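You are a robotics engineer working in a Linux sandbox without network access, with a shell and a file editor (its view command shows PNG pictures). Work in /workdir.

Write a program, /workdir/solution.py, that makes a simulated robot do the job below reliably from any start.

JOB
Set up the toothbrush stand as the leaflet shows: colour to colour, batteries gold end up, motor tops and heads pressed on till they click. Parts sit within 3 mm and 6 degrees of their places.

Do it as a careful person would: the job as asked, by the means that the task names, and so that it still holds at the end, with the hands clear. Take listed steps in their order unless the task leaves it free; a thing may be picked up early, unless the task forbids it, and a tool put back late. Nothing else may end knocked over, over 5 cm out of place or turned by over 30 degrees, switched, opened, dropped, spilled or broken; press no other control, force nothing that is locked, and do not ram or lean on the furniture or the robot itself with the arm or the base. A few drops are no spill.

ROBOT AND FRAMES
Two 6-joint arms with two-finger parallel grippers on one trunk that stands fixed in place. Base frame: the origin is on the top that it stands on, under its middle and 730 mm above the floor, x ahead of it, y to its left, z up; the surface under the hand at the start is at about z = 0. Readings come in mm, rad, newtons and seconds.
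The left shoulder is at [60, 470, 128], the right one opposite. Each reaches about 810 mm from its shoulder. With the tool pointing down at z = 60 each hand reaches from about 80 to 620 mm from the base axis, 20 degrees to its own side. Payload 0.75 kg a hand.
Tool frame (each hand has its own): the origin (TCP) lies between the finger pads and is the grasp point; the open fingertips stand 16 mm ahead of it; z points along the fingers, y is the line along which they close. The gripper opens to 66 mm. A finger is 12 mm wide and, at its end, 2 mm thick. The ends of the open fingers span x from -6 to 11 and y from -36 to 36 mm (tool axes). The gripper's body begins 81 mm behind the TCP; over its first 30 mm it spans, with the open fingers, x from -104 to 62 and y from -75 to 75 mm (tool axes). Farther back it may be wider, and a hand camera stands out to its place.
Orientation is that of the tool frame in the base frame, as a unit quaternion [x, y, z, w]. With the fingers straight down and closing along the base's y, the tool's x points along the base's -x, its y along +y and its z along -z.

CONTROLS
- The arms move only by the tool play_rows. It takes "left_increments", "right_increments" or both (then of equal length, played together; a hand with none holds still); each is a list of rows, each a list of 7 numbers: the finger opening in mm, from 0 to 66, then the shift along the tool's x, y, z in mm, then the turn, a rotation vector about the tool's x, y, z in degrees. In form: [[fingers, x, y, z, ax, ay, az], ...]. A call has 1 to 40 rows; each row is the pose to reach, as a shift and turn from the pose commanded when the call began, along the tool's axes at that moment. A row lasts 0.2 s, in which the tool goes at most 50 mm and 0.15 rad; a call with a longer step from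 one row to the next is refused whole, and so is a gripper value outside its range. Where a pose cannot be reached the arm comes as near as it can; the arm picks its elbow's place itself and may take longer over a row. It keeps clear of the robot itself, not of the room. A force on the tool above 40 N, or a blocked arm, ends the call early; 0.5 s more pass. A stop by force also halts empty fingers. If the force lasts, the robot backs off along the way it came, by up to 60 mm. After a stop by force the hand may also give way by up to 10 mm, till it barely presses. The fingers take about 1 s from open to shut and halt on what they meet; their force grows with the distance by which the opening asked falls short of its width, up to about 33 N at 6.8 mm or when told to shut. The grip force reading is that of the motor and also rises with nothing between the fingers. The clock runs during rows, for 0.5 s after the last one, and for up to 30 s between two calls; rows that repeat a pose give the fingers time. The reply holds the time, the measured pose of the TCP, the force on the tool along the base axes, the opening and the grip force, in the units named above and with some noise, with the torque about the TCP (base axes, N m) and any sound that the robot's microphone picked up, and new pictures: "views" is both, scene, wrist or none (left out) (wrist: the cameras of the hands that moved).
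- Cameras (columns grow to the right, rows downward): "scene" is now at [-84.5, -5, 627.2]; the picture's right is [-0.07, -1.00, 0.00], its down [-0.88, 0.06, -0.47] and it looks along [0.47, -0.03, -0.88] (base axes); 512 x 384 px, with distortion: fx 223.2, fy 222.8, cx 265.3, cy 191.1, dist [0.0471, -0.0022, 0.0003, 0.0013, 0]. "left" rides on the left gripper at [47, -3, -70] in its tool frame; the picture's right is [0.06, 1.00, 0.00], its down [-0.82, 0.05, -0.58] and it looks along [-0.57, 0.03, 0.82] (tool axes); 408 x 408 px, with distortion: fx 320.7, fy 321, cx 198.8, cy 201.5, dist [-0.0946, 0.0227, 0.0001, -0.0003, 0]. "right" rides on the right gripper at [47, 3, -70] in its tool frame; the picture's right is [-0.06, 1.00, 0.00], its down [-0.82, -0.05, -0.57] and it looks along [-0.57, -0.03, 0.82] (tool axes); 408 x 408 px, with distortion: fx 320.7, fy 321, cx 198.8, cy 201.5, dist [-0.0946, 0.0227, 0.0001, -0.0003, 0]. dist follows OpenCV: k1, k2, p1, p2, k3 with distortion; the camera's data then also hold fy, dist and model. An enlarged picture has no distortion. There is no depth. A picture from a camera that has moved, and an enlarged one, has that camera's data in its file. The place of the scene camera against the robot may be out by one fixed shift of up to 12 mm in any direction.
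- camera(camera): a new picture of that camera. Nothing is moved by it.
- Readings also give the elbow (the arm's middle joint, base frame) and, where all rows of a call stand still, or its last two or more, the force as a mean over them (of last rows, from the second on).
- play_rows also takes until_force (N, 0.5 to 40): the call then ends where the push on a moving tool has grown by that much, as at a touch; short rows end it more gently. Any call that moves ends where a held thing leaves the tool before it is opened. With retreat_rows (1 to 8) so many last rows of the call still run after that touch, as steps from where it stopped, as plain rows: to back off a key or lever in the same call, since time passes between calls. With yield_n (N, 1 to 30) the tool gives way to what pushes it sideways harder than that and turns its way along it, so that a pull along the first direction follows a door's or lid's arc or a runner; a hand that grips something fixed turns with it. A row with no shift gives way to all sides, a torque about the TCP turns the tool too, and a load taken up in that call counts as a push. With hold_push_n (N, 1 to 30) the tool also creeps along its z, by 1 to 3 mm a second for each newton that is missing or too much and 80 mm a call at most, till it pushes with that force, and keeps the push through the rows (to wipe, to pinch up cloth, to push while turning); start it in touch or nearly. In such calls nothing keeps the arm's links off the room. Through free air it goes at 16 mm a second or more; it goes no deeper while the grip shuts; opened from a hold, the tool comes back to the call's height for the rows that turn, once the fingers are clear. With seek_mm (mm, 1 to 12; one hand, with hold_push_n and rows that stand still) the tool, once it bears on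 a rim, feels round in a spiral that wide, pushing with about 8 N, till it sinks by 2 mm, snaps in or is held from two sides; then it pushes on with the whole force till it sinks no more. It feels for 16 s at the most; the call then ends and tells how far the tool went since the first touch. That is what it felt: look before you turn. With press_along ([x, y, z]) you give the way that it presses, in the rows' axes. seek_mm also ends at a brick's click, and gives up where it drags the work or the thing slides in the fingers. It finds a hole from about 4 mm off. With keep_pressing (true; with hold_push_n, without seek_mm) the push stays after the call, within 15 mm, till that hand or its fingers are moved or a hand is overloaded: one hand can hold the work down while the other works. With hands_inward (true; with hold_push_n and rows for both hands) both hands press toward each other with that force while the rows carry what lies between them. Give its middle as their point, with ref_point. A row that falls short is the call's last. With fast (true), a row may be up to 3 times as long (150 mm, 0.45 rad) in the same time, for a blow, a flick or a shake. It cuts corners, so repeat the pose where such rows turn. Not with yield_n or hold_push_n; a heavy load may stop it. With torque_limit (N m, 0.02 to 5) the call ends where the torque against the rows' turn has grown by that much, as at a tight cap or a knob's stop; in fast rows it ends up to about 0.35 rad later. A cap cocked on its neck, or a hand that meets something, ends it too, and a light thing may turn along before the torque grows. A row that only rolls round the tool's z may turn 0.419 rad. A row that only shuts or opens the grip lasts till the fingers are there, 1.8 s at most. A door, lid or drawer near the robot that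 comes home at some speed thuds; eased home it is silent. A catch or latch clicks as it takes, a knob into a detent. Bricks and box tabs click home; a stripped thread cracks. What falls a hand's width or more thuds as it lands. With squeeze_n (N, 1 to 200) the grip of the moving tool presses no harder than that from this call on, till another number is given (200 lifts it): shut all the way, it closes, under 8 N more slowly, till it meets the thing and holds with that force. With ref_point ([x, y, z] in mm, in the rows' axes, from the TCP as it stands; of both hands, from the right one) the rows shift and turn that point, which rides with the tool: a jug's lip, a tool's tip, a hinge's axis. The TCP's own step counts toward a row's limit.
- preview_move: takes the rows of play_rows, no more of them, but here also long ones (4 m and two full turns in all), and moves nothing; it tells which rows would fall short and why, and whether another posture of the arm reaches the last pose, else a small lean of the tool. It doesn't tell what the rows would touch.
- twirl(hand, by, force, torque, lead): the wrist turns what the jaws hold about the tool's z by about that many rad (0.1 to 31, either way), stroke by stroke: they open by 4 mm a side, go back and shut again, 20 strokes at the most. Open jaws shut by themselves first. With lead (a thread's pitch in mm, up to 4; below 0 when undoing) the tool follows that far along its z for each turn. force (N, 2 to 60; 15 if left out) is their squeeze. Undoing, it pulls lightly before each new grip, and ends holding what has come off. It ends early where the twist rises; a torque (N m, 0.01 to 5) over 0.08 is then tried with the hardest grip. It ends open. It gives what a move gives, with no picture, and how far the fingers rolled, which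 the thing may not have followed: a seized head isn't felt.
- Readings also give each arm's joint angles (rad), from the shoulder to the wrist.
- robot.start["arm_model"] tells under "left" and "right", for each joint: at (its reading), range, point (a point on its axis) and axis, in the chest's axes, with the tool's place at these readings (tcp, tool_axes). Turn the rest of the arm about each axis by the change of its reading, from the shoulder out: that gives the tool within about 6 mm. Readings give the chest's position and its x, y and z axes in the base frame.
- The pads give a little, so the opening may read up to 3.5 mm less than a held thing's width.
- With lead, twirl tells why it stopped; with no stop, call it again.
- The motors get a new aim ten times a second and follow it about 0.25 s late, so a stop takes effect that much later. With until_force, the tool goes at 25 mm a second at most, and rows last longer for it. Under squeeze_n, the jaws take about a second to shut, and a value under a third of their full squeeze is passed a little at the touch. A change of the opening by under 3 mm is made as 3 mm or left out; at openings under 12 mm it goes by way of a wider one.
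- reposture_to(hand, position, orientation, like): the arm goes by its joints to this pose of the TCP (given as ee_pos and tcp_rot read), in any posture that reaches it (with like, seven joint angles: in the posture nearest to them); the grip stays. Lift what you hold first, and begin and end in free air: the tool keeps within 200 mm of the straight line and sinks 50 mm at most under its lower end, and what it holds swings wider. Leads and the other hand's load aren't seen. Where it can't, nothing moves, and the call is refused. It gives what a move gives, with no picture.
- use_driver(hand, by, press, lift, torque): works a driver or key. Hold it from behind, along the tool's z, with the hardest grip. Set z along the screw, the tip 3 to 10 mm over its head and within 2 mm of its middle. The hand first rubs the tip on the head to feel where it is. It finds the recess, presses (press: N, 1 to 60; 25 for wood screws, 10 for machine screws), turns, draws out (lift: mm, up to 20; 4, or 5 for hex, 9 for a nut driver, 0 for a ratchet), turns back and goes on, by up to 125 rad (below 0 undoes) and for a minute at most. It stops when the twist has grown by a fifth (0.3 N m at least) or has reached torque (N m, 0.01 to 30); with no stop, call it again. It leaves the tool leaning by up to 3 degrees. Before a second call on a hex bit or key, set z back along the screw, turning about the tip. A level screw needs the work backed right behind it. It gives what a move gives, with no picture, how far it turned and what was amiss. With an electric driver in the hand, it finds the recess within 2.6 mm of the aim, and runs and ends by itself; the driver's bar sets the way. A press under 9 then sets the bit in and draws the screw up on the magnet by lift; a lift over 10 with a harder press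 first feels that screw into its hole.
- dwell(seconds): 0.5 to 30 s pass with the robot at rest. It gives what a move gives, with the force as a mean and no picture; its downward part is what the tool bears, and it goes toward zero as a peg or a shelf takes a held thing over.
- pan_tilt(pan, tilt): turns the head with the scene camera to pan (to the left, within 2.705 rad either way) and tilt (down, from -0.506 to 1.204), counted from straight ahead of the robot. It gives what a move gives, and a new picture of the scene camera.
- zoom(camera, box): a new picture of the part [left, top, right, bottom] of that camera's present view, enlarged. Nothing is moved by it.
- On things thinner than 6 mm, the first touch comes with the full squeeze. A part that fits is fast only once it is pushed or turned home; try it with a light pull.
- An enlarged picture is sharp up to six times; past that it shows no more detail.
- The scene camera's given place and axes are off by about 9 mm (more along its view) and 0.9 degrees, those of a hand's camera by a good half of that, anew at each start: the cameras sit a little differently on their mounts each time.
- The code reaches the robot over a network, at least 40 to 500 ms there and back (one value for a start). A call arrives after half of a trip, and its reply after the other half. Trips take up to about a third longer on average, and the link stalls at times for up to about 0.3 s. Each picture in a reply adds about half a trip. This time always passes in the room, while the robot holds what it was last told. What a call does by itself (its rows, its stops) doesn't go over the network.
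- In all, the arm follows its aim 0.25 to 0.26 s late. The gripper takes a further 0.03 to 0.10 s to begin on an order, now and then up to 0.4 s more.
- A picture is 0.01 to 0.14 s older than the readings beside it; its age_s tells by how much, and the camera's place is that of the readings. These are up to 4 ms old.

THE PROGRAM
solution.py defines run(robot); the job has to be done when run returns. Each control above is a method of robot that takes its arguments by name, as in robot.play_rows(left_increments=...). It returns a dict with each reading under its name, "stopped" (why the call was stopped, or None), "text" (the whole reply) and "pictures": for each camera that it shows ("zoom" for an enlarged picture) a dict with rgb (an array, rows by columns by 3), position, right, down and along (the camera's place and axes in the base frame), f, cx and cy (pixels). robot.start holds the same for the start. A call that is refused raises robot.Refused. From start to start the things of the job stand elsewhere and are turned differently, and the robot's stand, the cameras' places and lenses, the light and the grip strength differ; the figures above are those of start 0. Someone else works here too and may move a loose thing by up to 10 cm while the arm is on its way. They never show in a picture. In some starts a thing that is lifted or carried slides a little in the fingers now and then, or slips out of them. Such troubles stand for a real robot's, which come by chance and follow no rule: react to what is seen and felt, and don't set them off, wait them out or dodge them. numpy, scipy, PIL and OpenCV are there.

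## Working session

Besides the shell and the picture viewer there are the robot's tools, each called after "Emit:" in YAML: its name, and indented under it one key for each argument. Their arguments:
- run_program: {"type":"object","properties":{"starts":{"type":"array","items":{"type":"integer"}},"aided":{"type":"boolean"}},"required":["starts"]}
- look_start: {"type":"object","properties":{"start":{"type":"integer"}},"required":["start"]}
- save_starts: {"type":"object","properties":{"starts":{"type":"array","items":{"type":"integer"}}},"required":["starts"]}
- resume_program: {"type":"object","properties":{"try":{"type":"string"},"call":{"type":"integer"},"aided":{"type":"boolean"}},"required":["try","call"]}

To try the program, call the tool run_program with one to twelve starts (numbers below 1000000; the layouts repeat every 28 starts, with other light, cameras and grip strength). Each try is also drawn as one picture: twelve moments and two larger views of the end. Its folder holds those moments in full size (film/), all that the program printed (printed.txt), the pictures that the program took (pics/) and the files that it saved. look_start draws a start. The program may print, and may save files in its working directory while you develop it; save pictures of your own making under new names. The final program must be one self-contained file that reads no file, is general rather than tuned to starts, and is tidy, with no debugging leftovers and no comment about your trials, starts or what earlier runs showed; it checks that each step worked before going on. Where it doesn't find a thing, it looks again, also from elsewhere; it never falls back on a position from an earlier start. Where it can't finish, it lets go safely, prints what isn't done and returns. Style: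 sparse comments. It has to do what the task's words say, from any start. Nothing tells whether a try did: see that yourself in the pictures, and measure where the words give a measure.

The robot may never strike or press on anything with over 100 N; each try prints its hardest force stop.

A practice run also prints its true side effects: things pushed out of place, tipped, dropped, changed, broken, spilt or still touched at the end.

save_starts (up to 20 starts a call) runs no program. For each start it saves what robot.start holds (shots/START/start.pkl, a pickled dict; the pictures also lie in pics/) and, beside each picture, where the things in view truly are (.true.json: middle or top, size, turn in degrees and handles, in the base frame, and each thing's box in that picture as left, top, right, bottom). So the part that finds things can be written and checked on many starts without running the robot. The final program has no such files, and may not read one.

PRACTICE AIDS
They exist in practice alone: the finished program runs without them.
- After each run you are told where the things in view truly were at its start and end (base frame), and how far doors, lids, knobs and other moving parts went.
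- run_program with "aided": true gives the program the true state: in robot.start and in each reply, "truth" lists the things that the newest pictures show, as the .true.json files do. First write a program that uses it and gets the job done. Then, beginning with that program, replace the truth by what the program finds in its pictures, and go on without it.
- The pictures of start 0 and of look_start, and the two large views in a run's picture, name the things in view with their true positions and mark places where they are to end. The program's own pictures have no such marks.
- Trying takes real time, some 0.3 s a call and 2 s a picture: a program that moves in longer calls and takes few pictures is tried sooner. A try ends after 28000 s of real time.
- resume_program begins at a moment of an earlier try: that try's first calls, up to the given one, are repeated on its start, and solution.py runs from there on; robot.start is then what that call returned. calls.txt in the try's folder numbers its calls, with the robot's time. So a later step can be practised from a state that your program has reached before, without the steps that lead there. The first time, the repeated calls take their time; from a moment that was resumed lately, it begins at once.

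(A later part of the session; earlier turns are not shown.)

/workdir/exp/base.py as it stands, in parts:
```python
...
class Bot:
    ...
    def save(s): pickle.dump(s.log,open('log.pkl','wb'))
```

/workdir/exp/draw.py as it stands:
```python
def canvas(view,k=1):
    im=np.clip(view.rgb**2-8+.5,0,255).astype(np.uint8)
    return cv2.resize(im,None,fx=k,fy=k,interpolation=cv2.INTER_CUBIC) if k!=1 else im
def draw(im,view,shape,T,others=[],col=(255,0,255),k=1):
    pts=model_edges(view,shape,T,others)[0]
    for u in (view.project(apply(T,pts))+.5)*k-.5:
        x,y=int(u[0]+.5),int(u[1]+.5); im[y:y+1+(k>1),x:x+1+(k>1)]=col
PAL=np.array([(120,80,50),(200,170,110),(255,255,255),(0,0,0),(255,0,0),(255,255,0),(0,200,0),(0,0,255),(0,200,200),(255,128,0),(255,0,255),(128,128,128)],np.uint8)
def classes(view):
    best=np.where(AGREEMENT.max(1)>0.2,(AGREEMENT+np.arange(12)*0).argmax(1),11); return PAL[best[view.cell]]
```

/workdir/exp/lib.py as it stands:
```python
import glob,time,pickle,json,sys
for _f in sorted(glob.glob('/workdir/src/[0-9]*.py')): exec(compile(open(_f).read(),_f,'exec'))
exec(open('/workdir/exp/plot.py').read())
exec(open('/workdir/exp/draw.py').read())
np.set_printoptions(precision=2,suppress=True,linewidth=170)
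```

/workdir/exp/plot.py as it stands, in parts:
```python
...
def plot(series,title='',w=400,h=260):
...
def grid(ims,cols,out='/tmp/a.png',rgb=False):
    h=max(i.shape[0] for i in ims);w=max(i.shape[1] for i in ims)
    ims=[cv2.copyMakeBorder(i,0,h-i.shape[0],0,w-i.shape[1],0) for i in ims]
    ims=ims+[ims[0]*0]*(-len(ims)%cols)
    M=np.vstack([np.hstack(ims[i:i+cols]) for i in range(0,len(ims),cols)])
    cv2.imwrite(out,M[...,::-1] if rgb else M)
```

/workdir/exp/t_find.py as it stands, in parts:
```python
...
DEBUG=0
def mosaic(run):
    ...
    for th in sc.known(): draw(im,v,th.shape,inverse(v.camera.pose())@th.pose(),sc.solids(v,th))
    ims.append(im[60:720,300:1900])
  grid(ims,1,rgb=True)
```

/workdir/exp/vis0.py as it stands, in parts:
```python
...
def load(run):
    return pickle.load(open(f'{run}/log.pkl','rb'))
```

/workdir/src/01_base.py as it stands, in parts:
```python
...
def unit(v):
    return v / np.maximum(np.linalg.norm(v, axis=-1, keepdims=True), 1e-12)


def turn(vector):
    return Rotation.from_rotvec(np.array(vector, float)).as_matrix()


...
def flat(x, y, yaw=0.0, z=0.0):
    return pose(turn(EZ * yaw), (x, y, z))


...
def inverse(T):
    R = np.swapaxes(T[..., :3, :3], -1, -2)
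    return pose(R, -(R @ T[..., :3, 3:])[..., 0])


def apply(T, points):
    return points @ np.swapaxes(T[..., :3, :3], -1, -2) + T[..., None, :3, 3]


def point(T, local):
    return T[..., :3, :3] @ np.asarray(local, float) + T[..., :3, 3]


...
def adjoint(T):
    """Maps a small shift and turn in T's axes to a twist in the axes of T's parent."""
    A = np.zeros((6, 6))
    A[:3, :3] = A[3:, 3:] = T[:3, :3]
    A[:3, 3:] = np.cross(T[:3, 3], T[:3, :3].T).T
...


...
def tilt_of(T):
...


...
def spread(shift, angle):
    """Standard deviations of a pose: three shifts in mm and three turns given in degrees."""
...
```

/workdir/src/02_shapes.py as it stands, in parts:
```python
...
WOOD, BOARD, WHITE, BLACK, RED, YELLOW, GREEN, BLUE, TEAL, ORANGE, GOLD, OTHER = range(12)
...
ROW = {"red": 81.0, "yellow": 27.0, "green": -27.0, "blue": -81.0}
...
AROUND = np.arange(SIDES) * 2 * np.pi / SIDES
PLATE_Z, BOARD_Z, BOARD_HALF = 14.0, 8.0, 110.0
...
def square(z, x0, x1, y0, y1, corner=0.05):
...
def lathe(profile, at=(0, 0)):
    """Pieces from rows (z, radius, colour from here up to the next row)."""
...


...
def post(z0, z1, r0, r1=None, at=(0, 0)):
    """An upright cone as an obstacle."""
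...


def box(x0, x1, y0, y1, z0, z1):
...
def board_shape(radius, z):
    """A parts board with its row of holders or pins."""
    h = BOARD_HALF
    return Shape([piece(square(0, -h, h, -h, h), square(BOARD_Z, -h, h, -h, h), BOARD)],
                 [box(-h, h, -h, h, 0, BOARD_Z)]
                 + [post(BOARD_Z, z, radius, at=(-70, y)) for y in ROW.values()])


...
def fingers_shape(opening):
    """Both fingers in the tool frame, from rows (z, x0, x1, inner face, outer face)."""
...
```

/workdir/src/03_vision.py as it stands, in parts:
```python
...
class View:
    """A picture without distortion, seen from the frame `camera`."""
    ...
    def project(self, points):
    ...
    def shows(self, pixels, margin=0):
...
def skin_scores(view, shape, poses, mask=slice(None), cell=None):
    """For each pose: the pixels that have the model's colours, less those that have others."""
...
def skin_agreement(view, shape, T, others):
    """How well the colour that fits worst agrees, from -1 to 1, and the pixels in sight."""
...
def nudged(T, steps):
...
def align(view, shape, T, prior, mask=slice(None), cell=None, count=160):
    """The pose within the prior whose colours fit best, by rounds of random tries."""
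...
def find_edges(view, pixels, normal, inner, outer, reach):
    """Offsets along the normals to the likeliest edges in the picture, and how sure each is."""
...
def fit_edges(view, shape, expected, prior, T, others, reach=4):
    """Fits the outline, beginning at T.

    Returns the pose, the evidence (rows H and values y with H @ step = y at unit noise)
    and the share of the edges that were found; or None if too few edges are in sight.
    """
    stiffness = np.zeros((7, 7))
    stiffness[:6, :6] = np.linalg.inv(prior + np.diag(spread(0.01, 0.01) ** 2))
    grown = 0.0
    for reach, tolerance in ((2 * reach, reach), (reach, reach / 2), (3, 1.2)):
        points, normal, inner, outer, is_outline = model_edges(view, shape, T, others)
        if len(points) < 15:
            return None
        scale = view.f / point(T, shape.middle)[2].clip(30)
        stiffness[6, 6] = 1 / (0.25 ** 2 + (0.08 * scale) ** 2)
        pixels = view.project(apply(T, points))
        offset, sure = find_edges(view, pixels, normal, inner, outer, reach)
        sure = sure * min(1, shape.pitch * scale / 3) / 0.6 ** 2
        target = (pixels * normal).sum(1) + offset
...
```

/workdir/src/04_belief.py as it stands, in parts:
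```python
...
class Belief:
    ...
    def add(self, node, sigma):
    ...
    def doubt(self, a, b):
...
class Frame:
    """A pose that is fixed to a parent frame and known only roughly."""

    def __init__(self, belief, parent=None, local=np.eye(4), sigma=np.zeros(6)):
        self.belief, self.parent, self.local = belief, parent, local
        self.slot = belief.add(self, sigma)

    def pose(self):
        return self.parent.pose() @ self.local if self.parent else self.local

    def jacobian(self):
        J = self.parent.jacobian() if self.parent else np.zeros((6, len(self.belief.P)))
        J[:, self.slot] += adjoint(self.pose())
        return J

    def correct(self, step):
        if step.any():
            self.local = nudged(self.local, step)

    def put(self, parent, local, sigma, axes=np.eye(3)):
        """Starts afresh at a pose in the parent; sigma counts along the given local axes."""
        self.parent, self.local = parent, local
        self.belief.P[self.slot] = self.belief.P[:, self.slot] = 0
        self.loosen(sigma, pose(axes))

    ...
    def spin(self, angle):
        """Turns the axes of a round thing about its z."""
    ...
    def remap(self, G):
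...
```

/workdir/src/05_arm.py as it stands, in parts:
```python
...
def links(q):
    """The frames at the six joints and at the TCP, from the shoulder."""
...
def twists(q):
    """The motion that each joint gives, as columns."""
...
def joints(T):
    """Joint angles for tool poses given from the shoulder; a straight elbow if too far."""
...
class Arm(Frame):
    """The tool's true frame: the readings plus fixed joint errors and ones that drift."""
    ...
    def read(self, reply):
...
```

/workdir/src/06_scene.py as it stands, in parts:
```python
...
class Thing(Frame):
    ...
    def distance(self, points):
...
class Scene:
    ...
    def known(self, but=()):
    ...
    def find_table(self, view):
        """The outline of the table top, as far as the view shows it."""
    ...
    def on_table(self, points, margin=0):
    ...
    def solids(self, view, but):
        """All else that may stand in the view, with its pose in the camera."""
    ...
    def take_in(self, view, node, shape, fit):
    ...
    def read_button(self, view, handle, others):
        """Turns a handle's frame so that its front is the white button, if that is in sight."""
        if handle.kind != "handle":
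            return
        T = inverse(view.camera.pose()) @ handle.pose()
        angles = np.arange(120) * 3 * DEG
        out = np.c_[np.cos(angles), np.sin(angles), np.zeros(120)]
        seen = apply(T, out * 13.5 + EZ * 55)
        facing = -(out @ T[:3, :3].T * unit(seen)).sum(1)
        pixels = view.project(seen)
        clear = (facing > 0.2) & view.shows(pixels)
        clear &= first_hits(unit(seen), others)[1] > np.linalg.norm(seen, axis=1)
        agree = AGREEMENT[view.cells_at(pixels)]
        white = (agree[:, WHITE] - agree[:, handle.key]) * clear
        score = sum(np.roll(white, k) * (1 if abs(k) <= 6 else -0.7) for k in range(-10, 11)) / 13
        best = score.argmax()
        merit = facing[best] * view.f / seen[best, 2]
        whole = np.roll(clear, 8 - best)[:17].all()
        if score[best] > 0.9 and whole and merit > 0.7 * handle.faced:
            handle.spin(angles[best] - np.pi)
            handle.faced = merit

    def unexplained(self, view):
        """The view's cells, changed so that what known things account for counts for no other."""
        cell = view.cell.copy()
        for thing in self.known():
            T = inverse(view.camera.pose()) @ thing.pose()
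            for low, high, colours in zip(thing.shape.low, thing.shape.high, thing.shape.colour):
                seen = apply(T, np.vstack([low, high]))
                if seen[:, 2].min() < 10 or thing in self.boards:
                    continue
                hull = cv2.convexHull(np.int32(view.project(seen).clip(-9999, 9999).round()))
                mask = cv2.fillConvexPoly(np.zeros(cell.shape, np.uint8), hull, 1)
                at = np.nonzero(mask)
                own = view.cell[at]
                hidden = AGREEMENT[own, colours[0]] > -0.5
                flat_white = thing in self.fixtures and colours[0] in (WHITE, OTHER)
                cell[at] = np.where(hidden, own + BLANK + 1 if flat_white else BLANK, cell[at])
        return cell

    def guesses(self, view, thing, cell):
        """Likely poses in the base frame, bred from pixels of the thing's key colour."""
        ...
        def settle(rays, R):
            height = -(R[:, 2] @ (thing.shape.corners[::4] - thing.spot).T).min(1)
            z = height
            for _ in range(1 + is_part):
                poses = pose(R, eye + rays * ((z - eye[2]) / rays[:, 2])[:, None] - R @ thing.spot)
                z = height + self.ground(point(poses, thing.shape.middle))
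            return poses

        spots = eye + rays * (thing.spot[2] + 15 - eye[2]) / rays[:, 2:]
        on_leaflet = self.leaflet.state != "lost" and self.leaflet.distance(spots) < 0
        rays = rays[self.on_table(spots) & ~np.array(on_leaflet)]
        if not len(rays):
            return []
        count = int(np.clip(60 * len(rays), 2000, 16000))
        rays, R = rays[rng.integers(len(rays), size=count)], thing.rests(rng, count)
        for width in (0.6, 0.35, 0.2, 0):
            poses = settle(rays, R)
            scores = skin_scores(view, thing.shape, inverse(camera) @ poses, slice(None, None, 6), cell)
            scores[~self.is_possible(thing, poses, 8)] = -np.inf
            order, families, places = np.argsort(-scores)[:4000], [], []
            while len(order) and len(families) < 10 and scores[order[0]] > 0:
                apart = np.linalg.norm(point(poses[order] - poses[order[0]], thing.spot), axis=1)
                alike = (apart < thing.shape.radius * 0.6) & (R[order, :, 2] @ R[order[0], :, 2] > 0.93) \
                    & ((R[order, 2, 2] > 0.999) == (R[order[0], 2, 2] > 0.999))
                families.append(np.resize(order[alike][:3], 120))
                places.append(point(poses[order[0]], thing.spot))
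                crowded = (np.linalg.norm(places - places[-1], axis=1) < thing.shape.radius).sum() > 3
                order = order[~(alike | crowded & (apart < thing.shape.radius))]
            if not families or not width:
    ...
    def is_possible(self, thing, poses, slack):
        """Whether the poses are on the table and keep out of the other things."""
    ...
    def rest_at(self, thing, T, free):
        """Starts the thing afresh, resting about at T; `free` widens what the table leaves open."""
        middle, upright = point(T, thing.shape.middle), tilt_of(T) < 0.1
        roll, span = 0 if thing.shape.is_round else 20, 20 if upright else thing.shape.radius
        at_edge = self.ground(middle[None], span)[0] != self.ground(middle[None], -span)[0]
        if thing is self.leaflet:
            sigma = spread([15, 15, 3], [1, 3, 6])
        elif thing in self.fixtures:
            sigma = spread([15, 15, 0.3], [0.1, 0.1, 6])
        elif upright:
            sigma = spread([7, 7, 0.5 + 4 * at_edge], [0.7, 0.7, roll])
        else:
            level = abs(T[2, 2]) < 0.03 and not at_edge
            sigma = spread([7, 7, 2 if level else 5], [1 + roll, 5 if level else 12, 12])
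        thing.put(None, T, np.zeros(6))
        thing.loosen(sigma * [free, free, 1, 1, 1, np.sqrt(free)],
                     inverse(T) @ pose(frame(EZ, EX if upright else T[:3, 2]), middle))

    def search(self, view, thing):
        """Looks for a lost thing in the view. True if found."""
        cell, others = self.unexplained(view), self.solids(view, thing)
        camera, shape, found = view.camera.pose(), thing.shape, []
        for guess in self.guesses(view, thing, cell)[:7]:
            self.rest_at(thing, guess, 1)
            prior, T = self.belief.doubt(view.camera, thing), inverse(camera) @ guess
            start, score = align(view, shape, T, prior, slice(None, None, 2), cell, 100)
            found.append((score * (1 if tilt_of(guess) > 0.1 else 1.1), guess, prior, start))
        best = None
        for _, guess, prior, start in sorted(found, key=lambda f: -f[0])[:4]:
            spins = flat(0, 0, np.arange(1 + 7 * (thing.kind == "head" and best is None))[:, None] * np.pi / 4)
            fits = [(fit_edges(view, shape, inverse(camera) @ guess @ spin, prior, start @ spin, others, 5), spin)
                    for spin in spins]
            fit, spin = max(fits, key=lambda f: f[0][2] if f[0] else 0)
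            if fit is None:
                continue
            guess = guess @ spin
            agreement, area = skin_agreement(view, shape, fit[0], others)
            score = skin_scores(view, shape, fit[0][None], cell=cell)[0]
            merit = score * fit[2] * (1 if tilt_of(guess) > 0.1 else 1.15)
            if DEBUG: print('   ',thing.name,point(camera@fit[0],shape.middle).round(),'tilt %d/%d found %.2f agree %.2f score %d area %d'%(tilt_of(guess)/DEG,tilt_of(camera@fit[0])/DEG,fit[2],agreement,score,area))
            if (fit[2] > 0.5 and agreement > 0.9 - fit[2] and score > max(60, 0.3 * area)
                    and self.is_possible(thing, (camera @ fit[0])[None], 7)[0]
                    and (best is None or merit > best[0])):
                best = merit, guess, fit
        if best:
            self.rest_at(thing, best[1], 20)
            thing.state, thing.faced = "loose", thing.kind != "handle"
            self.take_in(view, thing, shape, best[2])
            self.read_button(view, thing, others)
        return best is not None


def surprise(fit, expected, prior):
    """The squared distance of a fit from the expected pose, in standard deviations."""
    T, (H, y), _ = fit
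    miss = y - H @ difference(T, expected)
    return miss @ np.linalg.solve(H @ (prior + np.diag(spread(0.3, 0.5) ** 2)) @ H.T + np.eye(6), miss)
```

```bash
cd /workdir && python3 - <<'E'
s=open('src/04_belief.py').read()
s=s.replace('''    """A pose that is fixed to a parent frame and known only roughly."""''','''    """A pose that is fixed to a parent frame; its error is a twist in the parent's axes."""''')
s=s.replace('''        self.slot = belief.add(self, sigma)

    def pose''','''        self.slot = belief.add(self, np.zeros(6))
        self.loosen(sigma)

    def pose''')
s=s.replace("J[:, self.slot] += adjoint(self.pose())","J[:, self.slot] += adjoint(self.parent.pose()) if self.parent else np.eye(6)")
s=s.replace('''            self.local = nudged(self.local, step)
''','''            mean_turn = turn(np.outer([0.1127, 0.5, 0.8873], step[3:])).T @ [5, 8, 5] / 18
            self.local = pose(turn(step[3:]), step[:3] @ mean_turn) @ self.local
''')
a=s.index('    def put(');
s=s[:a]+'''    def put(self, parent, local, sigma=np.zeros(6)):
        """Starts afresh at a pose in the parent."""
        self.parent, self.local = parent, local
        self.belief.P[self.slot] = self.belief.P[:, self.slot] = 0
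        self.loosen(sigma)

    def loosen(self, sigma, about=np.eye(4)):
        """Adds doubt, given as shifts and turns of the local frame `about`."""
        A = adjoint(self.local @ about) * sigma
        self.belief.P[self.slot, self.slot] += A @ A.T

    def hang_on(self, parent):
        """Changes the parent and keeps the pose and what is known of it."""
        G, local, P = self.jacobian(), self.pose(), self.belief.P
        if parent:
            G = adjoint(inverse(parent.pose())) @ (G - parent.jacobian())
            local = inverse(parent.pose()) @ local
        self.parent, self.local = parent, local
        P[self.slot] = G @ P
        P[:, self.slot] = P @ G.T
'''
open('src/04_belief.py','w').write(s)
s=open('src/06_scene.py').read()
s=s.replace("handle.spin(angles[best] - np.pi)","handle.local = handle.local @ flat(0, 0, angles[best] - np.pi)")
s=s.replace("thing.put(None, T, np.zeros(6))","thing.put(None, T)")
s=s.replace('''        cell = view.cell.copy()
        for thing in self.known():
''','''        camera, (width, height) = view.camera.pose(), view.size
        rays = view.rays(np.mgrid[:width:4, :height:4].T + 1.5) @ camera[:3, :3].T
        top = self.on_table(camera[:3, 3] - rays * camera[2, 3] / np.minimum(rays[..., 2:], -0.01), 8)
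        cell = np.where(top.repeat(4, 0).repeat(4, 1)[:height, :width], view.cell, BLANK)
        for thing in self.known():
''')
s=s.replace("own = view.cell[at]\n                hidden = AGREEMENT[own, colours[0]] > -0.5","own = view.cell[at]\n                hidden = (AGREEMENT[own, colours[0]] > -0.5) & (cell[at] != BLANK)")
s=s.replace('''                mask = cv2.fillConvexPoly(np.zeros(cell.shape, np.uint8), hull, 1)
                at = np.nonzero(mask)
''','''                corner = hull.min(0)[0].clip(0, view.size)
                box_size = hull.max(0)[0].clip(0, view.size) - corner
                if box_size.min() == 0:
                    continue
                mask = cv2.fillConvexPoly(np.zeros(box_size[::-1], np.uint8), hull - np.int32(corner), 1)
                at = tuple((np.argwhere(mask) + corner[::-1]).T)
''')
s=s.replace("rays = rays[self.on_table(spots) & ~np.array(on_leaflet)]","rays = rays[np.ones(len(rays), bool) & ~np.array(on_leaflet)]")
s=s.replace('''        spots = eye + rays * (thing.spot[2] + 15 - eye[2]) / rays[:, 2:]
        on_leaflet = self.leaflet.state != "lost" and self.leaflet.distance(spots) < 0
        rays = rays[np.ones(len(rays), bool) & ~np.array(on_leaflet)]
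''','''        if self.leaflet.state != "lost":
            rays = rays[self.leaflet.distance(eye + rays * (thing.spot[2] + 15 - eye[2]) / rays[:, 2:]) > 0]
''')
open('src/06_scene.py','w').write(s)
s=open('exp/t_find.py').read()
s=s.replace("im[60:720,300:1900]","im[0:700,100:1700]")
open('exp/t_find.py','w').write(s)
E
python3 exp/t_find.py 3 5 8 0 1;python3 exp/t_find.py 9
```

```text
    board [ 322. -270.   -0.] tilt 0/0 found 0.39 agree 0.65 score 67255 area 104252
    board [ 321. -270.    0.] tilt 0/0 found 0.39 agree 0.63 score 65947 area 104679
    board [ 302. -270.   -0.] tilt 0/0 found 0.39 agree 0.59 score 64105 area 108900
    board [ 318. -249.    3.] tilt 0/0 found 0.11 agree 0.56 score 58357 area 104783
3 time 7.6 missing ['board']
redhand 2,2,-0 t1 y-1 | battery 0,-0,0 t1 | yellowh 1,0,-0 t1 y-1 | battery 1,1,-2 t1 | greenha 3,-1,-6 t1 | battery -1,-0,0 t0 | bluehan 0,0,-0 t0 | battery 1,-0,-1 t0 | beaker -3,-1,-1 t1 | tube 5,-6,-8 t0 y-180 | redtop -2,-4,-1 t-7 | redhead 1,-7,-8 t0 y3 | yellowt -3,-1,-1 t-4 | yellowh 1,-6,-8 t0 y3 | greento 3,-7,-9 t-4 | greenhe -0,-5,-8 t0 y-1
head [ 0.02  1.3   1.99 -0.41 -0.28  0.18]
    battery [336. 231.  33.] tilt 0/0 found 0.98 agree -0.21 score 196 area 335
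    battery [329. 228.  34.] tilt 22/29 found 1.00 agree -0.18 score 64 area 453
    battery [310. 219.  47.] tilt 47/59 found 1.00 agree 0.39 score 104 area 332
    battery [335. 231.  20.] tilt 100/94 found 1.00 agree -0.20 score 92 area 333
5 time 6.7 missing ['battery']
redhand 8,1,-0 t1 y-2 | battery -0,0,0 t1 | yellowh 0,1,-0 t0 y1 | board -42,8,-29 t0 | greenha -2,-2,4 t-0 | battery -0,-0,0 t0 | bluehan 1,1,-0 t0 y-2 | battery 1,-0,-2 t0 | beaker 19,6,-22 t102 | tube 2,-4,-0 t1 y-179 | redtop -2,0,5 t-4 | redhead 1,-3,0 t1 y3 | yellowt -5,1,7 t-2 | yellowh 2,-1,0 t2 y-78 | greento 6,-7,-8 t-1 | greenhe 0,-3,0 t1 y0
head [-0.09 -0.42 -0.77  0.39  0.09 -0.07]
8 time 6.6 missing []
redhand 1,10,-0 t1 y2 | battery 0,-0,0 t1 | yellowh 5,5,-6 t0 | battery 0,-0,0 t1 | greenha 4,2,-4 t0 | battery -0,-0,0 t0 | bluehan 0,-0,-0 t0 | battery -1,-2,0 t1 | beaker -1,-3,3 t0 | tube -5,-4,-0 t1 y-1 | redtop -5,-3,-0 t-5 | redhead -6,-3,0 t1 y0 | yellowt 1,-3,-8 t-2 | yellowh -6,-2,0 t1 y1 | greento -7,-2,5 t-5 | greenhe -5,-0,0 t1 y1
head [ 0.12 -5.21 -8.03  0.42  0.65 -0.41]
0 time 6.1 missing []
redhand -3,-5,-0 t0 | battery 0,0,0 t-2 | yellowh 0,-1,-0 t0 | battery -1,-1,0 t0 | greenha -1,0,-0 t1 | battery -0,-1,0 t1 | bluehan 0,-0,-0 t0 | battery -0,-0,-2 t0 | beaker 1,-0,-1 t2 | tube -3,-3,-0 t1 y-1 | redtop -1,-5,-3 t1 | redhead -5,-3,0 t1 y3 | yellowt 2,-4,-8 t-2 | yellowh -4,-2,0 t1 y3 | greento -3,-2,1 t-4 | greenhe -4,-2,0 t1 y-1
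head [-0.18 -0.73 -1.08 -0.41  0.6  -0.39]
1 time 7.1 missing []
redhand 2,-7,-0 t0 | battery -1,-0,0 t0 | yellowh 0,1,-0 t0 | battery -2,0,0 t0 | greenha 0,1,-3 t0 | battery -1,-1,0 t0 | bluehan 0,1,-0 t0 y-2 | battery 1,-2,-0 t1 | beaker -3,-4,4 t-4 | tube 0,-7,-5 t1 y1 | redtop -10,-2,7 t-9 | redhead -7,-2,0 t1 y1 | yellowt 0,-2,-7 t-1 | yellowh -6,-1,0 t1 y2 | greento -5,-1,-1 t-2 | greenhe -5,-0,0 t1 y0
head [ 0.   -0.07 -0.26 -0.69 -0.31  0.18]
    battery [256. 479.  36.] tilt 20/19 found 0.05 agree -0.45 score 224 area 678
    battery [236. 462.  37.] tilt 15/20 found 0.13 agree -1.00 score -1521 area 1586
    battery [258. 482.  33.] tilt 0/0 found 0.68 agree 0.18 score 420 area 1173
    battery [262. 486.  14.] tilt 94/93 found 0.57 agree 0.04 score 261 area 1289
9 time 6.5 missing ['battery']
redhand -6,18,-0 t0 | battery -4,-5,9 t2 | yellowh 0,0,-0 t0 | battery 1,1,0 t0 | greenha -11,-7,15 t3 | yellowh 26,43,14 t0 | bluehan 5,9,-8 t0 | battery 6,2,-3 t1 | beaker -0,-1,-0 t0 | tube 14,-1,-0 t1 y-178 | redtop 7,-4,4 t-2 | redhead 10,-5,0 t1 y3 | yellowt 9,-3,-0 t-4 | yellowh 6,-5,0 t1 y2 | greento 9,-2,-4 t-1 | greenhe 4,-3,0 t1 y1
head [ -0.11  -7.25 -11.21   0.56  -0.3    0.18]
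```

View /tmp/a.png

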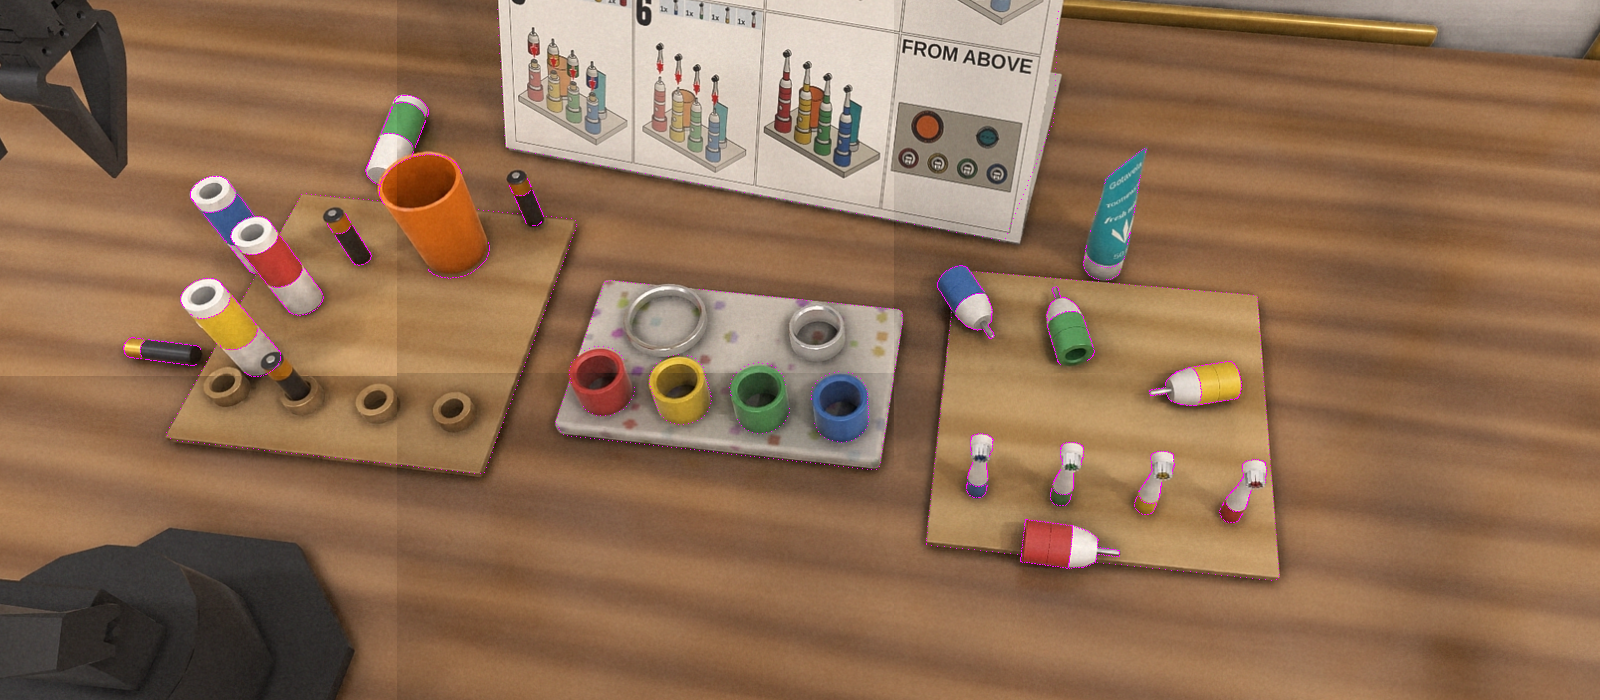

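```bash
cd /workdir && cat > /tmp/t.py <<'E'
exec(open('/workdir/exp/t_find.py').read().split("if __name__")[0])
ims=[]
for s in (0,1,3,5,8,9):
    sc,v=mosaic('runs/009_start%d'%s); sc.find_table(v); sc.search(v,sc.stand); sc.search(v,sc.boards[0])
    S=sc.stand.pose(); y,x=np.meshgrid(np.arange(410,-410,-1.),np.arange(170,-170,-1.))
    P=apply(inverse(sc.head.pose())@S,np.stack([x,y,x*0+8],-1).reshape(-1,3)); uv=v.project(P).reshape(x.shape+(2,)).astype(np.float32)
    im=cv2.remap(canvas(v),uv,None,cv2.INTER_LINEAR)
    for k in (-110,110): im[170+k,::4]=(255,0,255)
    for k in (-375,-155,150,370): im[::4,410-k]=(255,0,255)
    ims.append(im)
grid(ims,2,rgb=True)
E
python3 /tmp/t.py
```

```text
(no output)
```

View /tmp/a.png

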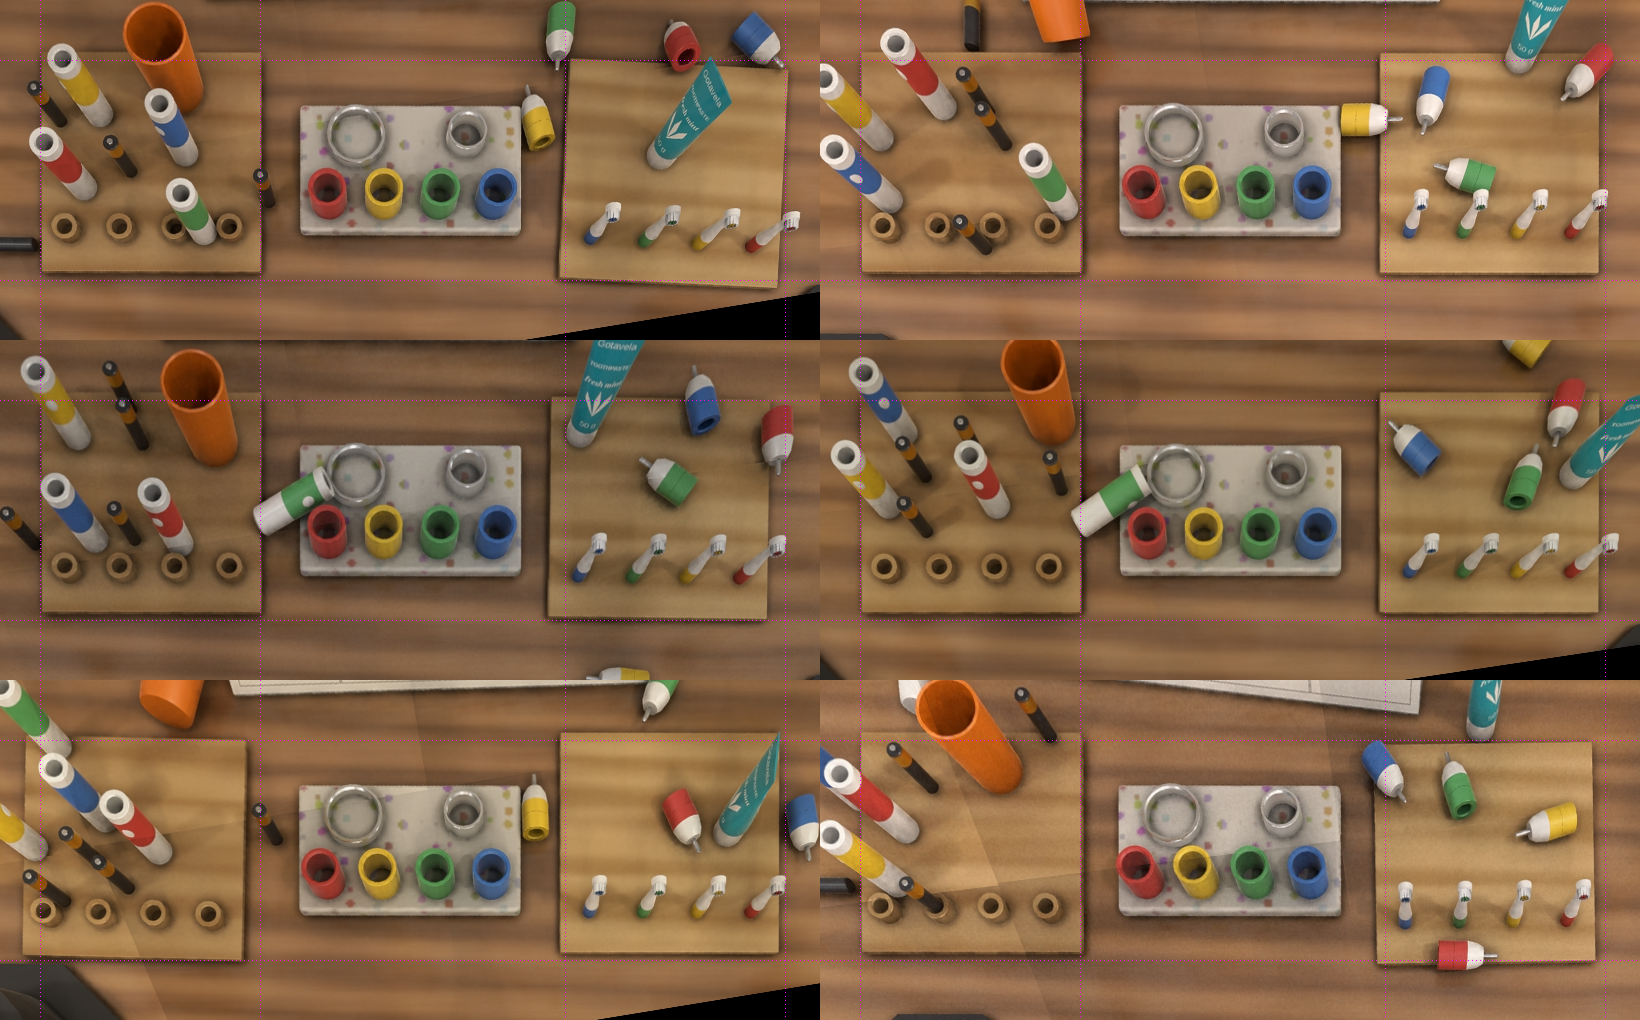

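```bash
cd /workdir && python3 - <<'E'
s=open('src/06_scene.py').read()
a=s.index('    def search(self');b=s.index('def surprise')
s=s[:a]+'''    def search(self, view, thing):
        """Looks for a lost thing in the view. True if found."""
        cell, others = self.unexplained(view), self.solids(view, thing)
        camera, shape = view.camera.pose(), thing.shape

        def judge(guess):
            self.rest_at(thing, guess, 1)
            prior, T = self.belief.doubt(view.camera, thing), inverse(camera) @ guess
            start, _ = align(view, shape, T, prior, slice(None, None, 2), cell, 100)
            fit = fit_edges(view, shape, T, prior, start, others, 5 if thing in self.parts else 16)
            if fit is None:
                return 0, guess, fit
            agreement, area = skin_agreement(view, shape, fit[0], others)
            score = skin_scores(view, shape, fit[0][None], cell=cell)[0]
            if DEBUG: print('   ',thing.name,point(camera@fit[0],shape.middle).round(),'tilt %d/%d found %.2f agree %.2f score %d area %d'%(tilt_of(guess)/DEG,tilt_of(camera@fit[0])/DEG,fit[2],agreement,score,area))
            good = fit[2] > 0.5 and agreement > 0.9 - fit[2] and score > max(100, 0.3 * area) \\
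                and self.is_possible(thing, (camera @ fit[0])[None], 7)[0]
            return good * score * fit[2] ** 2 * (1.2 if tilt_of(guess) < 0.1 else 1), guess, fit

        def best_of(guesses):
            return max(map(judge, guesses), key=lambda verdict: verdict[0], default=(0, None, None))

        merit, guess, fit = best_of(self.guesses(view, thing, cell))
        if merit and thing.kind == "head":
            merit, guess, fit = best_of(guess @ flat(0, 0, AROUND[::4, None]))
        if merit:
            self.rest_at(thing, guess, 20)
            thing.state, thing.faced = "loose", thing.kind != "handle"
            self.take_in(view, thing, shape, fit)
            self.read_button(view, thing, others)
        return merit > 0


'''+s[b:]
s=s.replace('''            order, families, places = np.argsort(-scores)[:4000], [], []
''','''            order, families, places = np.argsort(-scores * np.where(R[:, 2, 2] > 0.999, 1.25, 1)), [], []
''')
s=s.replace("len(families) < 10 and","len(families) < (10 if width else 7) and")
open('src/06_scene.py','w').write(s)
s=open('src/03_vision.py').read()
s=s.replace("    for reach, tolerance in ((2 * reach, reach), (reach, reach / 2), (3, 1.2)):\n","    passes = np.geomspace(2 * reach, 3, 3 + (reach > 6)).round()\n    for reach, tolerance in zip(passes, (passes - 0.6) / 2):\n")
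open('src/03_vision.py','w').write(s)
s=open('src/02_shapes.py').read()
s=s.replace('''square(BOARD_Z, -h, h, -h, h), BOARD)],
                 [box(-h, h, -h, h, 0, BOARD_Z)]
                 + [post(BOARD_Z, z, radius, at=(-70, y)) for y in ROW.values()])''','''square(BOARD_Z, -h, h, -h, h), BOARD)]
                 + [lathe([(BOARD_Z, radius, OTHER), (z, radius)], at)[0] for at in row],
                 [box(-h, h, -h, h, 0, BOARD_Z)] + [post(BOARD_Z, z, radius, at=at) for at in row])''')
s=s.replace("    h = BOARD_HALF\n","    h, row = BOARD_HALF, [(-68, y * 55 / 54) for y in ROW.values()]\n")
open('src/02_shapes.py','w').write(s)
E
python3 exp/t_find.py 3 5 9 | cut -c1-420
```

```text
3 time 9.1 missing []
redhand 1,2,-0 t0 y0 | battery -0,-0,0 t0 | yellowh 1,0,-0 t0 y-1 | battery 1,1,-2 t0 | greenha 3,-1,-7 t1 | battery -1,-0,0 t0 | bluehan 0,0,-0 t0 | battery 1,-0,-1 t0 | beaker -2,-1,-1 t2 | tube 0,-4,-0 t1 y180 | redtop -1,-5,2 t-10 | redhead -2,-4,0 t0 y3 | yellowt -6,0,7 t-5 | yellowh -2,-4,0 t1 y4 | greento 0,-4,-2 t-3 | greenhe -2,-3,0 t0 y-2
head [-0.09 -0.2  -0.22 -0.64 -0.23  0.12]
5 time 7.8 missing []
redhand 9,0,-0 t1 y3 | battery -0,0,0 t1 | yellowh 0,1,-0 t1 y1 | battery -0,-0,0 t0 | greenha 0,-1,2 t-2 | battery -1,-0,0 t0 | bluehan 1,1,-0 t0 y-0 | battery 2,-0,-3 t0 | beaker -2,-1,-0 t1 | tube 3,-5,-0 t1 y-179 | redtop -2,-0,5 t-4 | redhead 1,-4,0 t1 y3 | yellowt -4,0,7 t-3 | yellowh 1,-4,0 t1 y2 | greento 3,-5,-4 t-1 | greenhe 0,-3,0 t1 y-1
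head [ 0.05 -0.49 -0.92  0.49  0.14 -0.11]
9 time 7.7 missing []
redhand -6,18,-0 t0 | battery -2,-1,-0 t2 | yellowh 0,-0,-0 t0 | battery 1,1,0 t0 | greenha -22,-17,28 t3 | battery -0,-2,0 t0 | bluehan 6,11,-9 t0 | battery 11,7,-9 t0 | beaker 0,0,-0 t0 | tube 14,-0,-0 t1 y-178 | redtop 9,-4,1 t-3 | redhead 15,-6,-3 t1 y4 | yellowt 13,-3,-1 t-4 | yellowh 9,-4,0 t1 y2 | greento 6,-2,-1 t-1 | greenhe 3,-3,0 t1 y2
head [ -0.03  -7.14 -11.02   0.54  -0.3    0.21]
```

```bash
cd /workdir && cat > /tmp/t.py <<'E'
exec(open('/workdir/exp/lib.py').read())
D=[]
for run in ('005_start0','006_start0','007_start0','009_start1','009_start3','009_start5','009_start8','009_start9'):
    L=pickle.load(open('runs/%s/log.pkl'%run,'rb')); B=Belief(); A={h:Arm(B,L[0][2],h) for h in('left','right')}
    prev={}
    for i,(n,k,r) in enumerate(L):
        if n!='play_rows': continue
        for h in A:
            if h+'_increments' not in k: continue
            a=A[h];q0=a.q; a.read(r); p,R=k['cmd'][h]
            qc=joints(inverse(a.mount)@pose(R,p))
            F=np.array(r[h+'_contact_force']);M=np.array(r[h+'_moment'])
            x=(a.reading[:3,3]-a.mount[:3,3])/1000; W=twists(a.q); tau=W[:3].T/1000@F+W[3:].T@(M+np.cross(x,F))
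            fr=links(a.q); rad=[np.hypot(*T[:2,3]) for T in fr]
            D.append(np.r_[(a.q-qc)/DEG,tau,(a.q-q0)/DEG,rad[2],rad[3],rad[6],int(run[:3])+(h=='right')/2])
            if i==1: print(h,a.q,np.array(r[h+'_joint angles']))
D=np.array(D);np.save('/tmp/D.npy',D)
ims=[]
for j in range(6):
    ims.append(plot([(D[D[:,-1]==g,j],D[D[:,-1]==g,6+j],1) for g in np.unique(D[:,-1])],'tau vs q-qc j%d'%j))
for j,c in((1,19),(2,19)):
    ims.append(plot([(D[m,c],D[m,j],1) for m in (D[:,12+j]>0.3,D[:,12+j]<-0.3)],'q-qc vs wrist radius j%d'%j))
grid(ims,4)
E
python3 /tmp/t.py 2>&1 | head -4
```

```text
left [-0.   -0.54  1.97 -0.    1.73 -0.  ] [ 0.   -0.55  0.    1.97  0.    1.73  0.  ]
left [-0.02 -0.55  1.94 -0.01  1.75 -0.02] [ 0.02 -0.55  0.    1.93  0.01  1.75  0.02]
left [ 0.02 -0.55  1.94 -0.01  1.75  0.01] [-0.02 -0.55  0.    1.94  0.01  1.75 -0.01]
left [ 0.01 -0.55  1.94 -0.01  1.75  0.  ] [-0.01 -0.55  0.    1.94  0.01  1.75 -0.01]
```

View /tmp/a.png

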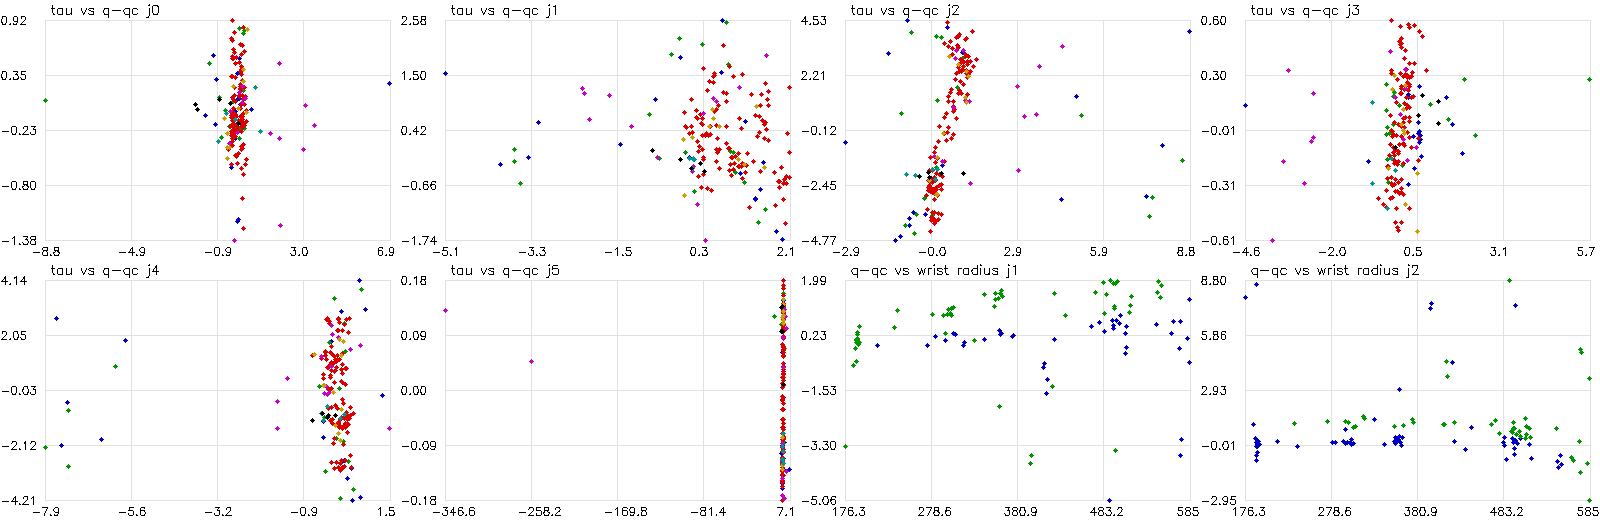

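```bash
cd /workdir && cat >> exp/draw.py <<'E'
def undistorted(camera,p):
    K=np.array([[p['f'],0,p['cx']],[0,p.get('fy',p['f']),p['cy']],[0,0,1]]);K2=K.copy();K2[1,1]=p['f']
    m=cv2.initUndistortRectifyMap(K,np.array(p.get('dist',np.zeros(5)),float),None,K2,p['rgb'].shape[1::-1],cv2.CV_32FC1)
    return View(camera,cv2.remap(p['rgb'],*m,cv2.INTER_CUBIC,borderMode=cv2.BORDER_REPLICATE),p['f'],(p['cx'],p['cy']))
E
cat > /tmp/t.py <<'E'
exec(open('/workdir/exp/lib.py').read())
L=pickle.load(open('runs/006_start0/log.pkl','rb')); B=Belief(); A={h:Arm(B,L[0][2],h) for h in('left','right')}
ims=[]
for n,k,r in L:
    for c,p in r.get('pictures',{}).items():
        h=k.get('camera',c)
        if h in A and n!='start':
            w=k['state'][h+'_gripper_width']; print(n,h,w,p['f'],end='; ')
            v=undistorted(A[h].camera,p); im=(255*(canvas(v)/255)**.5).astype(np.uint8)
            draw(im,v,fingers_shape(w),inverse(A[h].eye)); ims.append(im)
grid(ims[:8],4,rgb=True)
E
python3 /tmp/t.py
```

```text
play_rows left 66.0 320.7; play_rows left 49.9 320.7; play_rows left 40.0 320.7; play_rows left 26.0 320.7; play_rows left 14.1 320.7; play_rows left 5.9 320.7; play_rows left 0.0 320.7; play_rows left 66.0 320.7; 
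```

View /tmp/a.png

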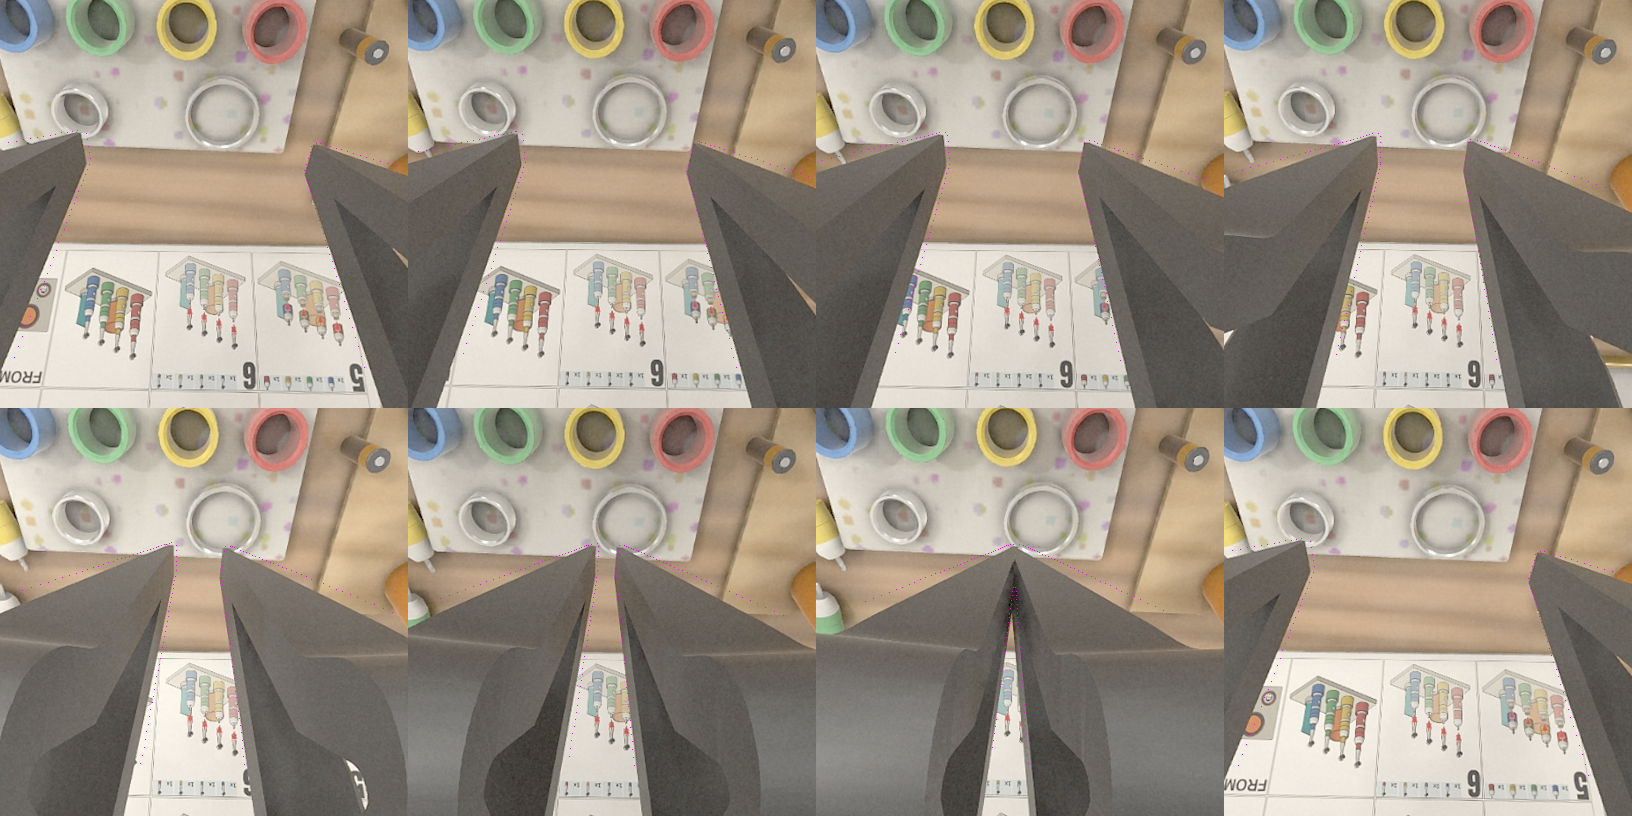

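```bash
cd /workdir && cat > exp/t_finger.py <<'E'
exec(open('/workdir/exp/lib.py').read())
from scipy.optimize import least_squares
from scipy.sparse import lil_matrix
V=[];G=[]
L=pickle.load(open('runs/006_start0/log.pkl','rb')); a=Arm(Belief(),L[0][2],'left'); G.append(a.eye)
for n,k,r in L[1:]:
    if 'left' in r.get('pictures',{}): V.append((0,undistorted(None,r['pictures']['left']),r['left_gripper_width']))
for s in list(range(1,20))+[28,29,30,31]:
    st=pickle.load(open('shots/%d/start.pkl'%s,'rb'))
    for h in('left','right'):
        V.append((len(G),undistorted(None,st['pictures'][h]),st[h+'_gripper_width'])); G.append(Arm(Belief(),st,h).eye)
th=np.array([-1,9,0,1.8,-20.5,20,4.9,19.])
def pts(th,w):
    x0,x1,i,o,X0,X1,I,O=th; P=[];Q=[]
    for s in(1,-1):
        f=lambda x,y,z:np.array([x,s*(w/2+y),z])
        for a,b,t in((f(x0,i,16),f(X0,I,-36),np.linspace(.04,.8,20)),(f(x1,i,16),f(x0,i,16),np.linspace(.2,.8,5)),(f(X1,O,-36),f(x1,o,16),np.linspace(.35,.96,16))):
            P+=list(a+(b-a)*t[:,None]);Q+=[(b-a)*s]*len(t)
    return np.array(P),unit(np.array(Q))
E=np.zeros((len(G),6))
for it,reach in enumerate((22,12,6,3,3)):
    M=[]
    for g,v,w in V:
        T=inverse(nudged(G[g],E[g]));P,Q=pts(th,w);u=v.project(apply(T,P));n=unit(v.project(apply(T,P+Q*.1))-u)[:,::-1]*[1,-1]
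        if n[0,0]>0:n=-n
        off,sure=find_edges(v,u,n,np.full(len(u),BLACK),np.full(len(u),OTHER),reach)
        M.append((n,(u*n).sum(1)+off,np.sqrt(sure)*v.shows(u,8)))
    def res(x):
        E=x[8:].reshape(-1,6);r=[]
        for (g,v,w),(n,t,s) in zip(V,M):
            r.append(((v.project(apply(inverse(nudged(G[g],E[g])),pts(x[:8],w)[0]))*n).sum(1)-t)*s/.3)
        return np.r_[np.concatenate(r),(E/spread(3,.5)).ravel()*.5]
    S=lil_matrix((len(V)*82+E.size,8+E.size));S[:len(V)*82,:8]=1
    for k,(g,_,_) in enumerate(V): S[k*82:k*82+82,8+6*g:14+6*g]=1
    for k in range(E.size): S[len(V)*82+k,8+k]=1
    o=least_squares(res,np.r_[th,E.ravel()],jac_sparsity=S,loss='soft_l1',f_scale=1.5,x_scale='jac',max_nfev=25)
    th=o.x[:8];E=o.x[8:].reshape(-1,6);print(th,np.median(abs(o.fun))*.3)
Et=np.array([np.r_[nudged(g,e)[:3,3]-g[:3,3],g[:3,:3]@e[3:]/DEG] for g,e in zip(G,E)]);print(Et[0],Et.mean(0),Et.std(0))
E
time python3 exp/t_finger.py
```

```text
[ -1.16   8.8    0.04   1.57 -19.69  20.2    4.94  20.27] 0.2219557667060026
[ -1.09   8.7   -0.05   2.04 -19.4   19.88   4.82  21.77] 0.0989814884857765
[ -1.37   8.46  -0.13   1.79 -19.87  19.48   5.    22.92] 0.07701931513661009
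[ -1.36   8.49  -0.13   1.71 -20.19  19.38   5.15  23.26] 0.07138922086552668
[ -1.37   8.49  -0.13   1.66 -20.23  19.34   5.16  23.34] 0.07054447309415934
[-0.12  0.82  2.85 -0.09 -0.49  0.33] [ 0.37  0.26  0.48 -0.07 -0.26  0.47] [3.46 3.74 5.84 0.86 1.6  1.74]
real	0m15.307s
user	0m15.399s
sys	0m0.208s
```

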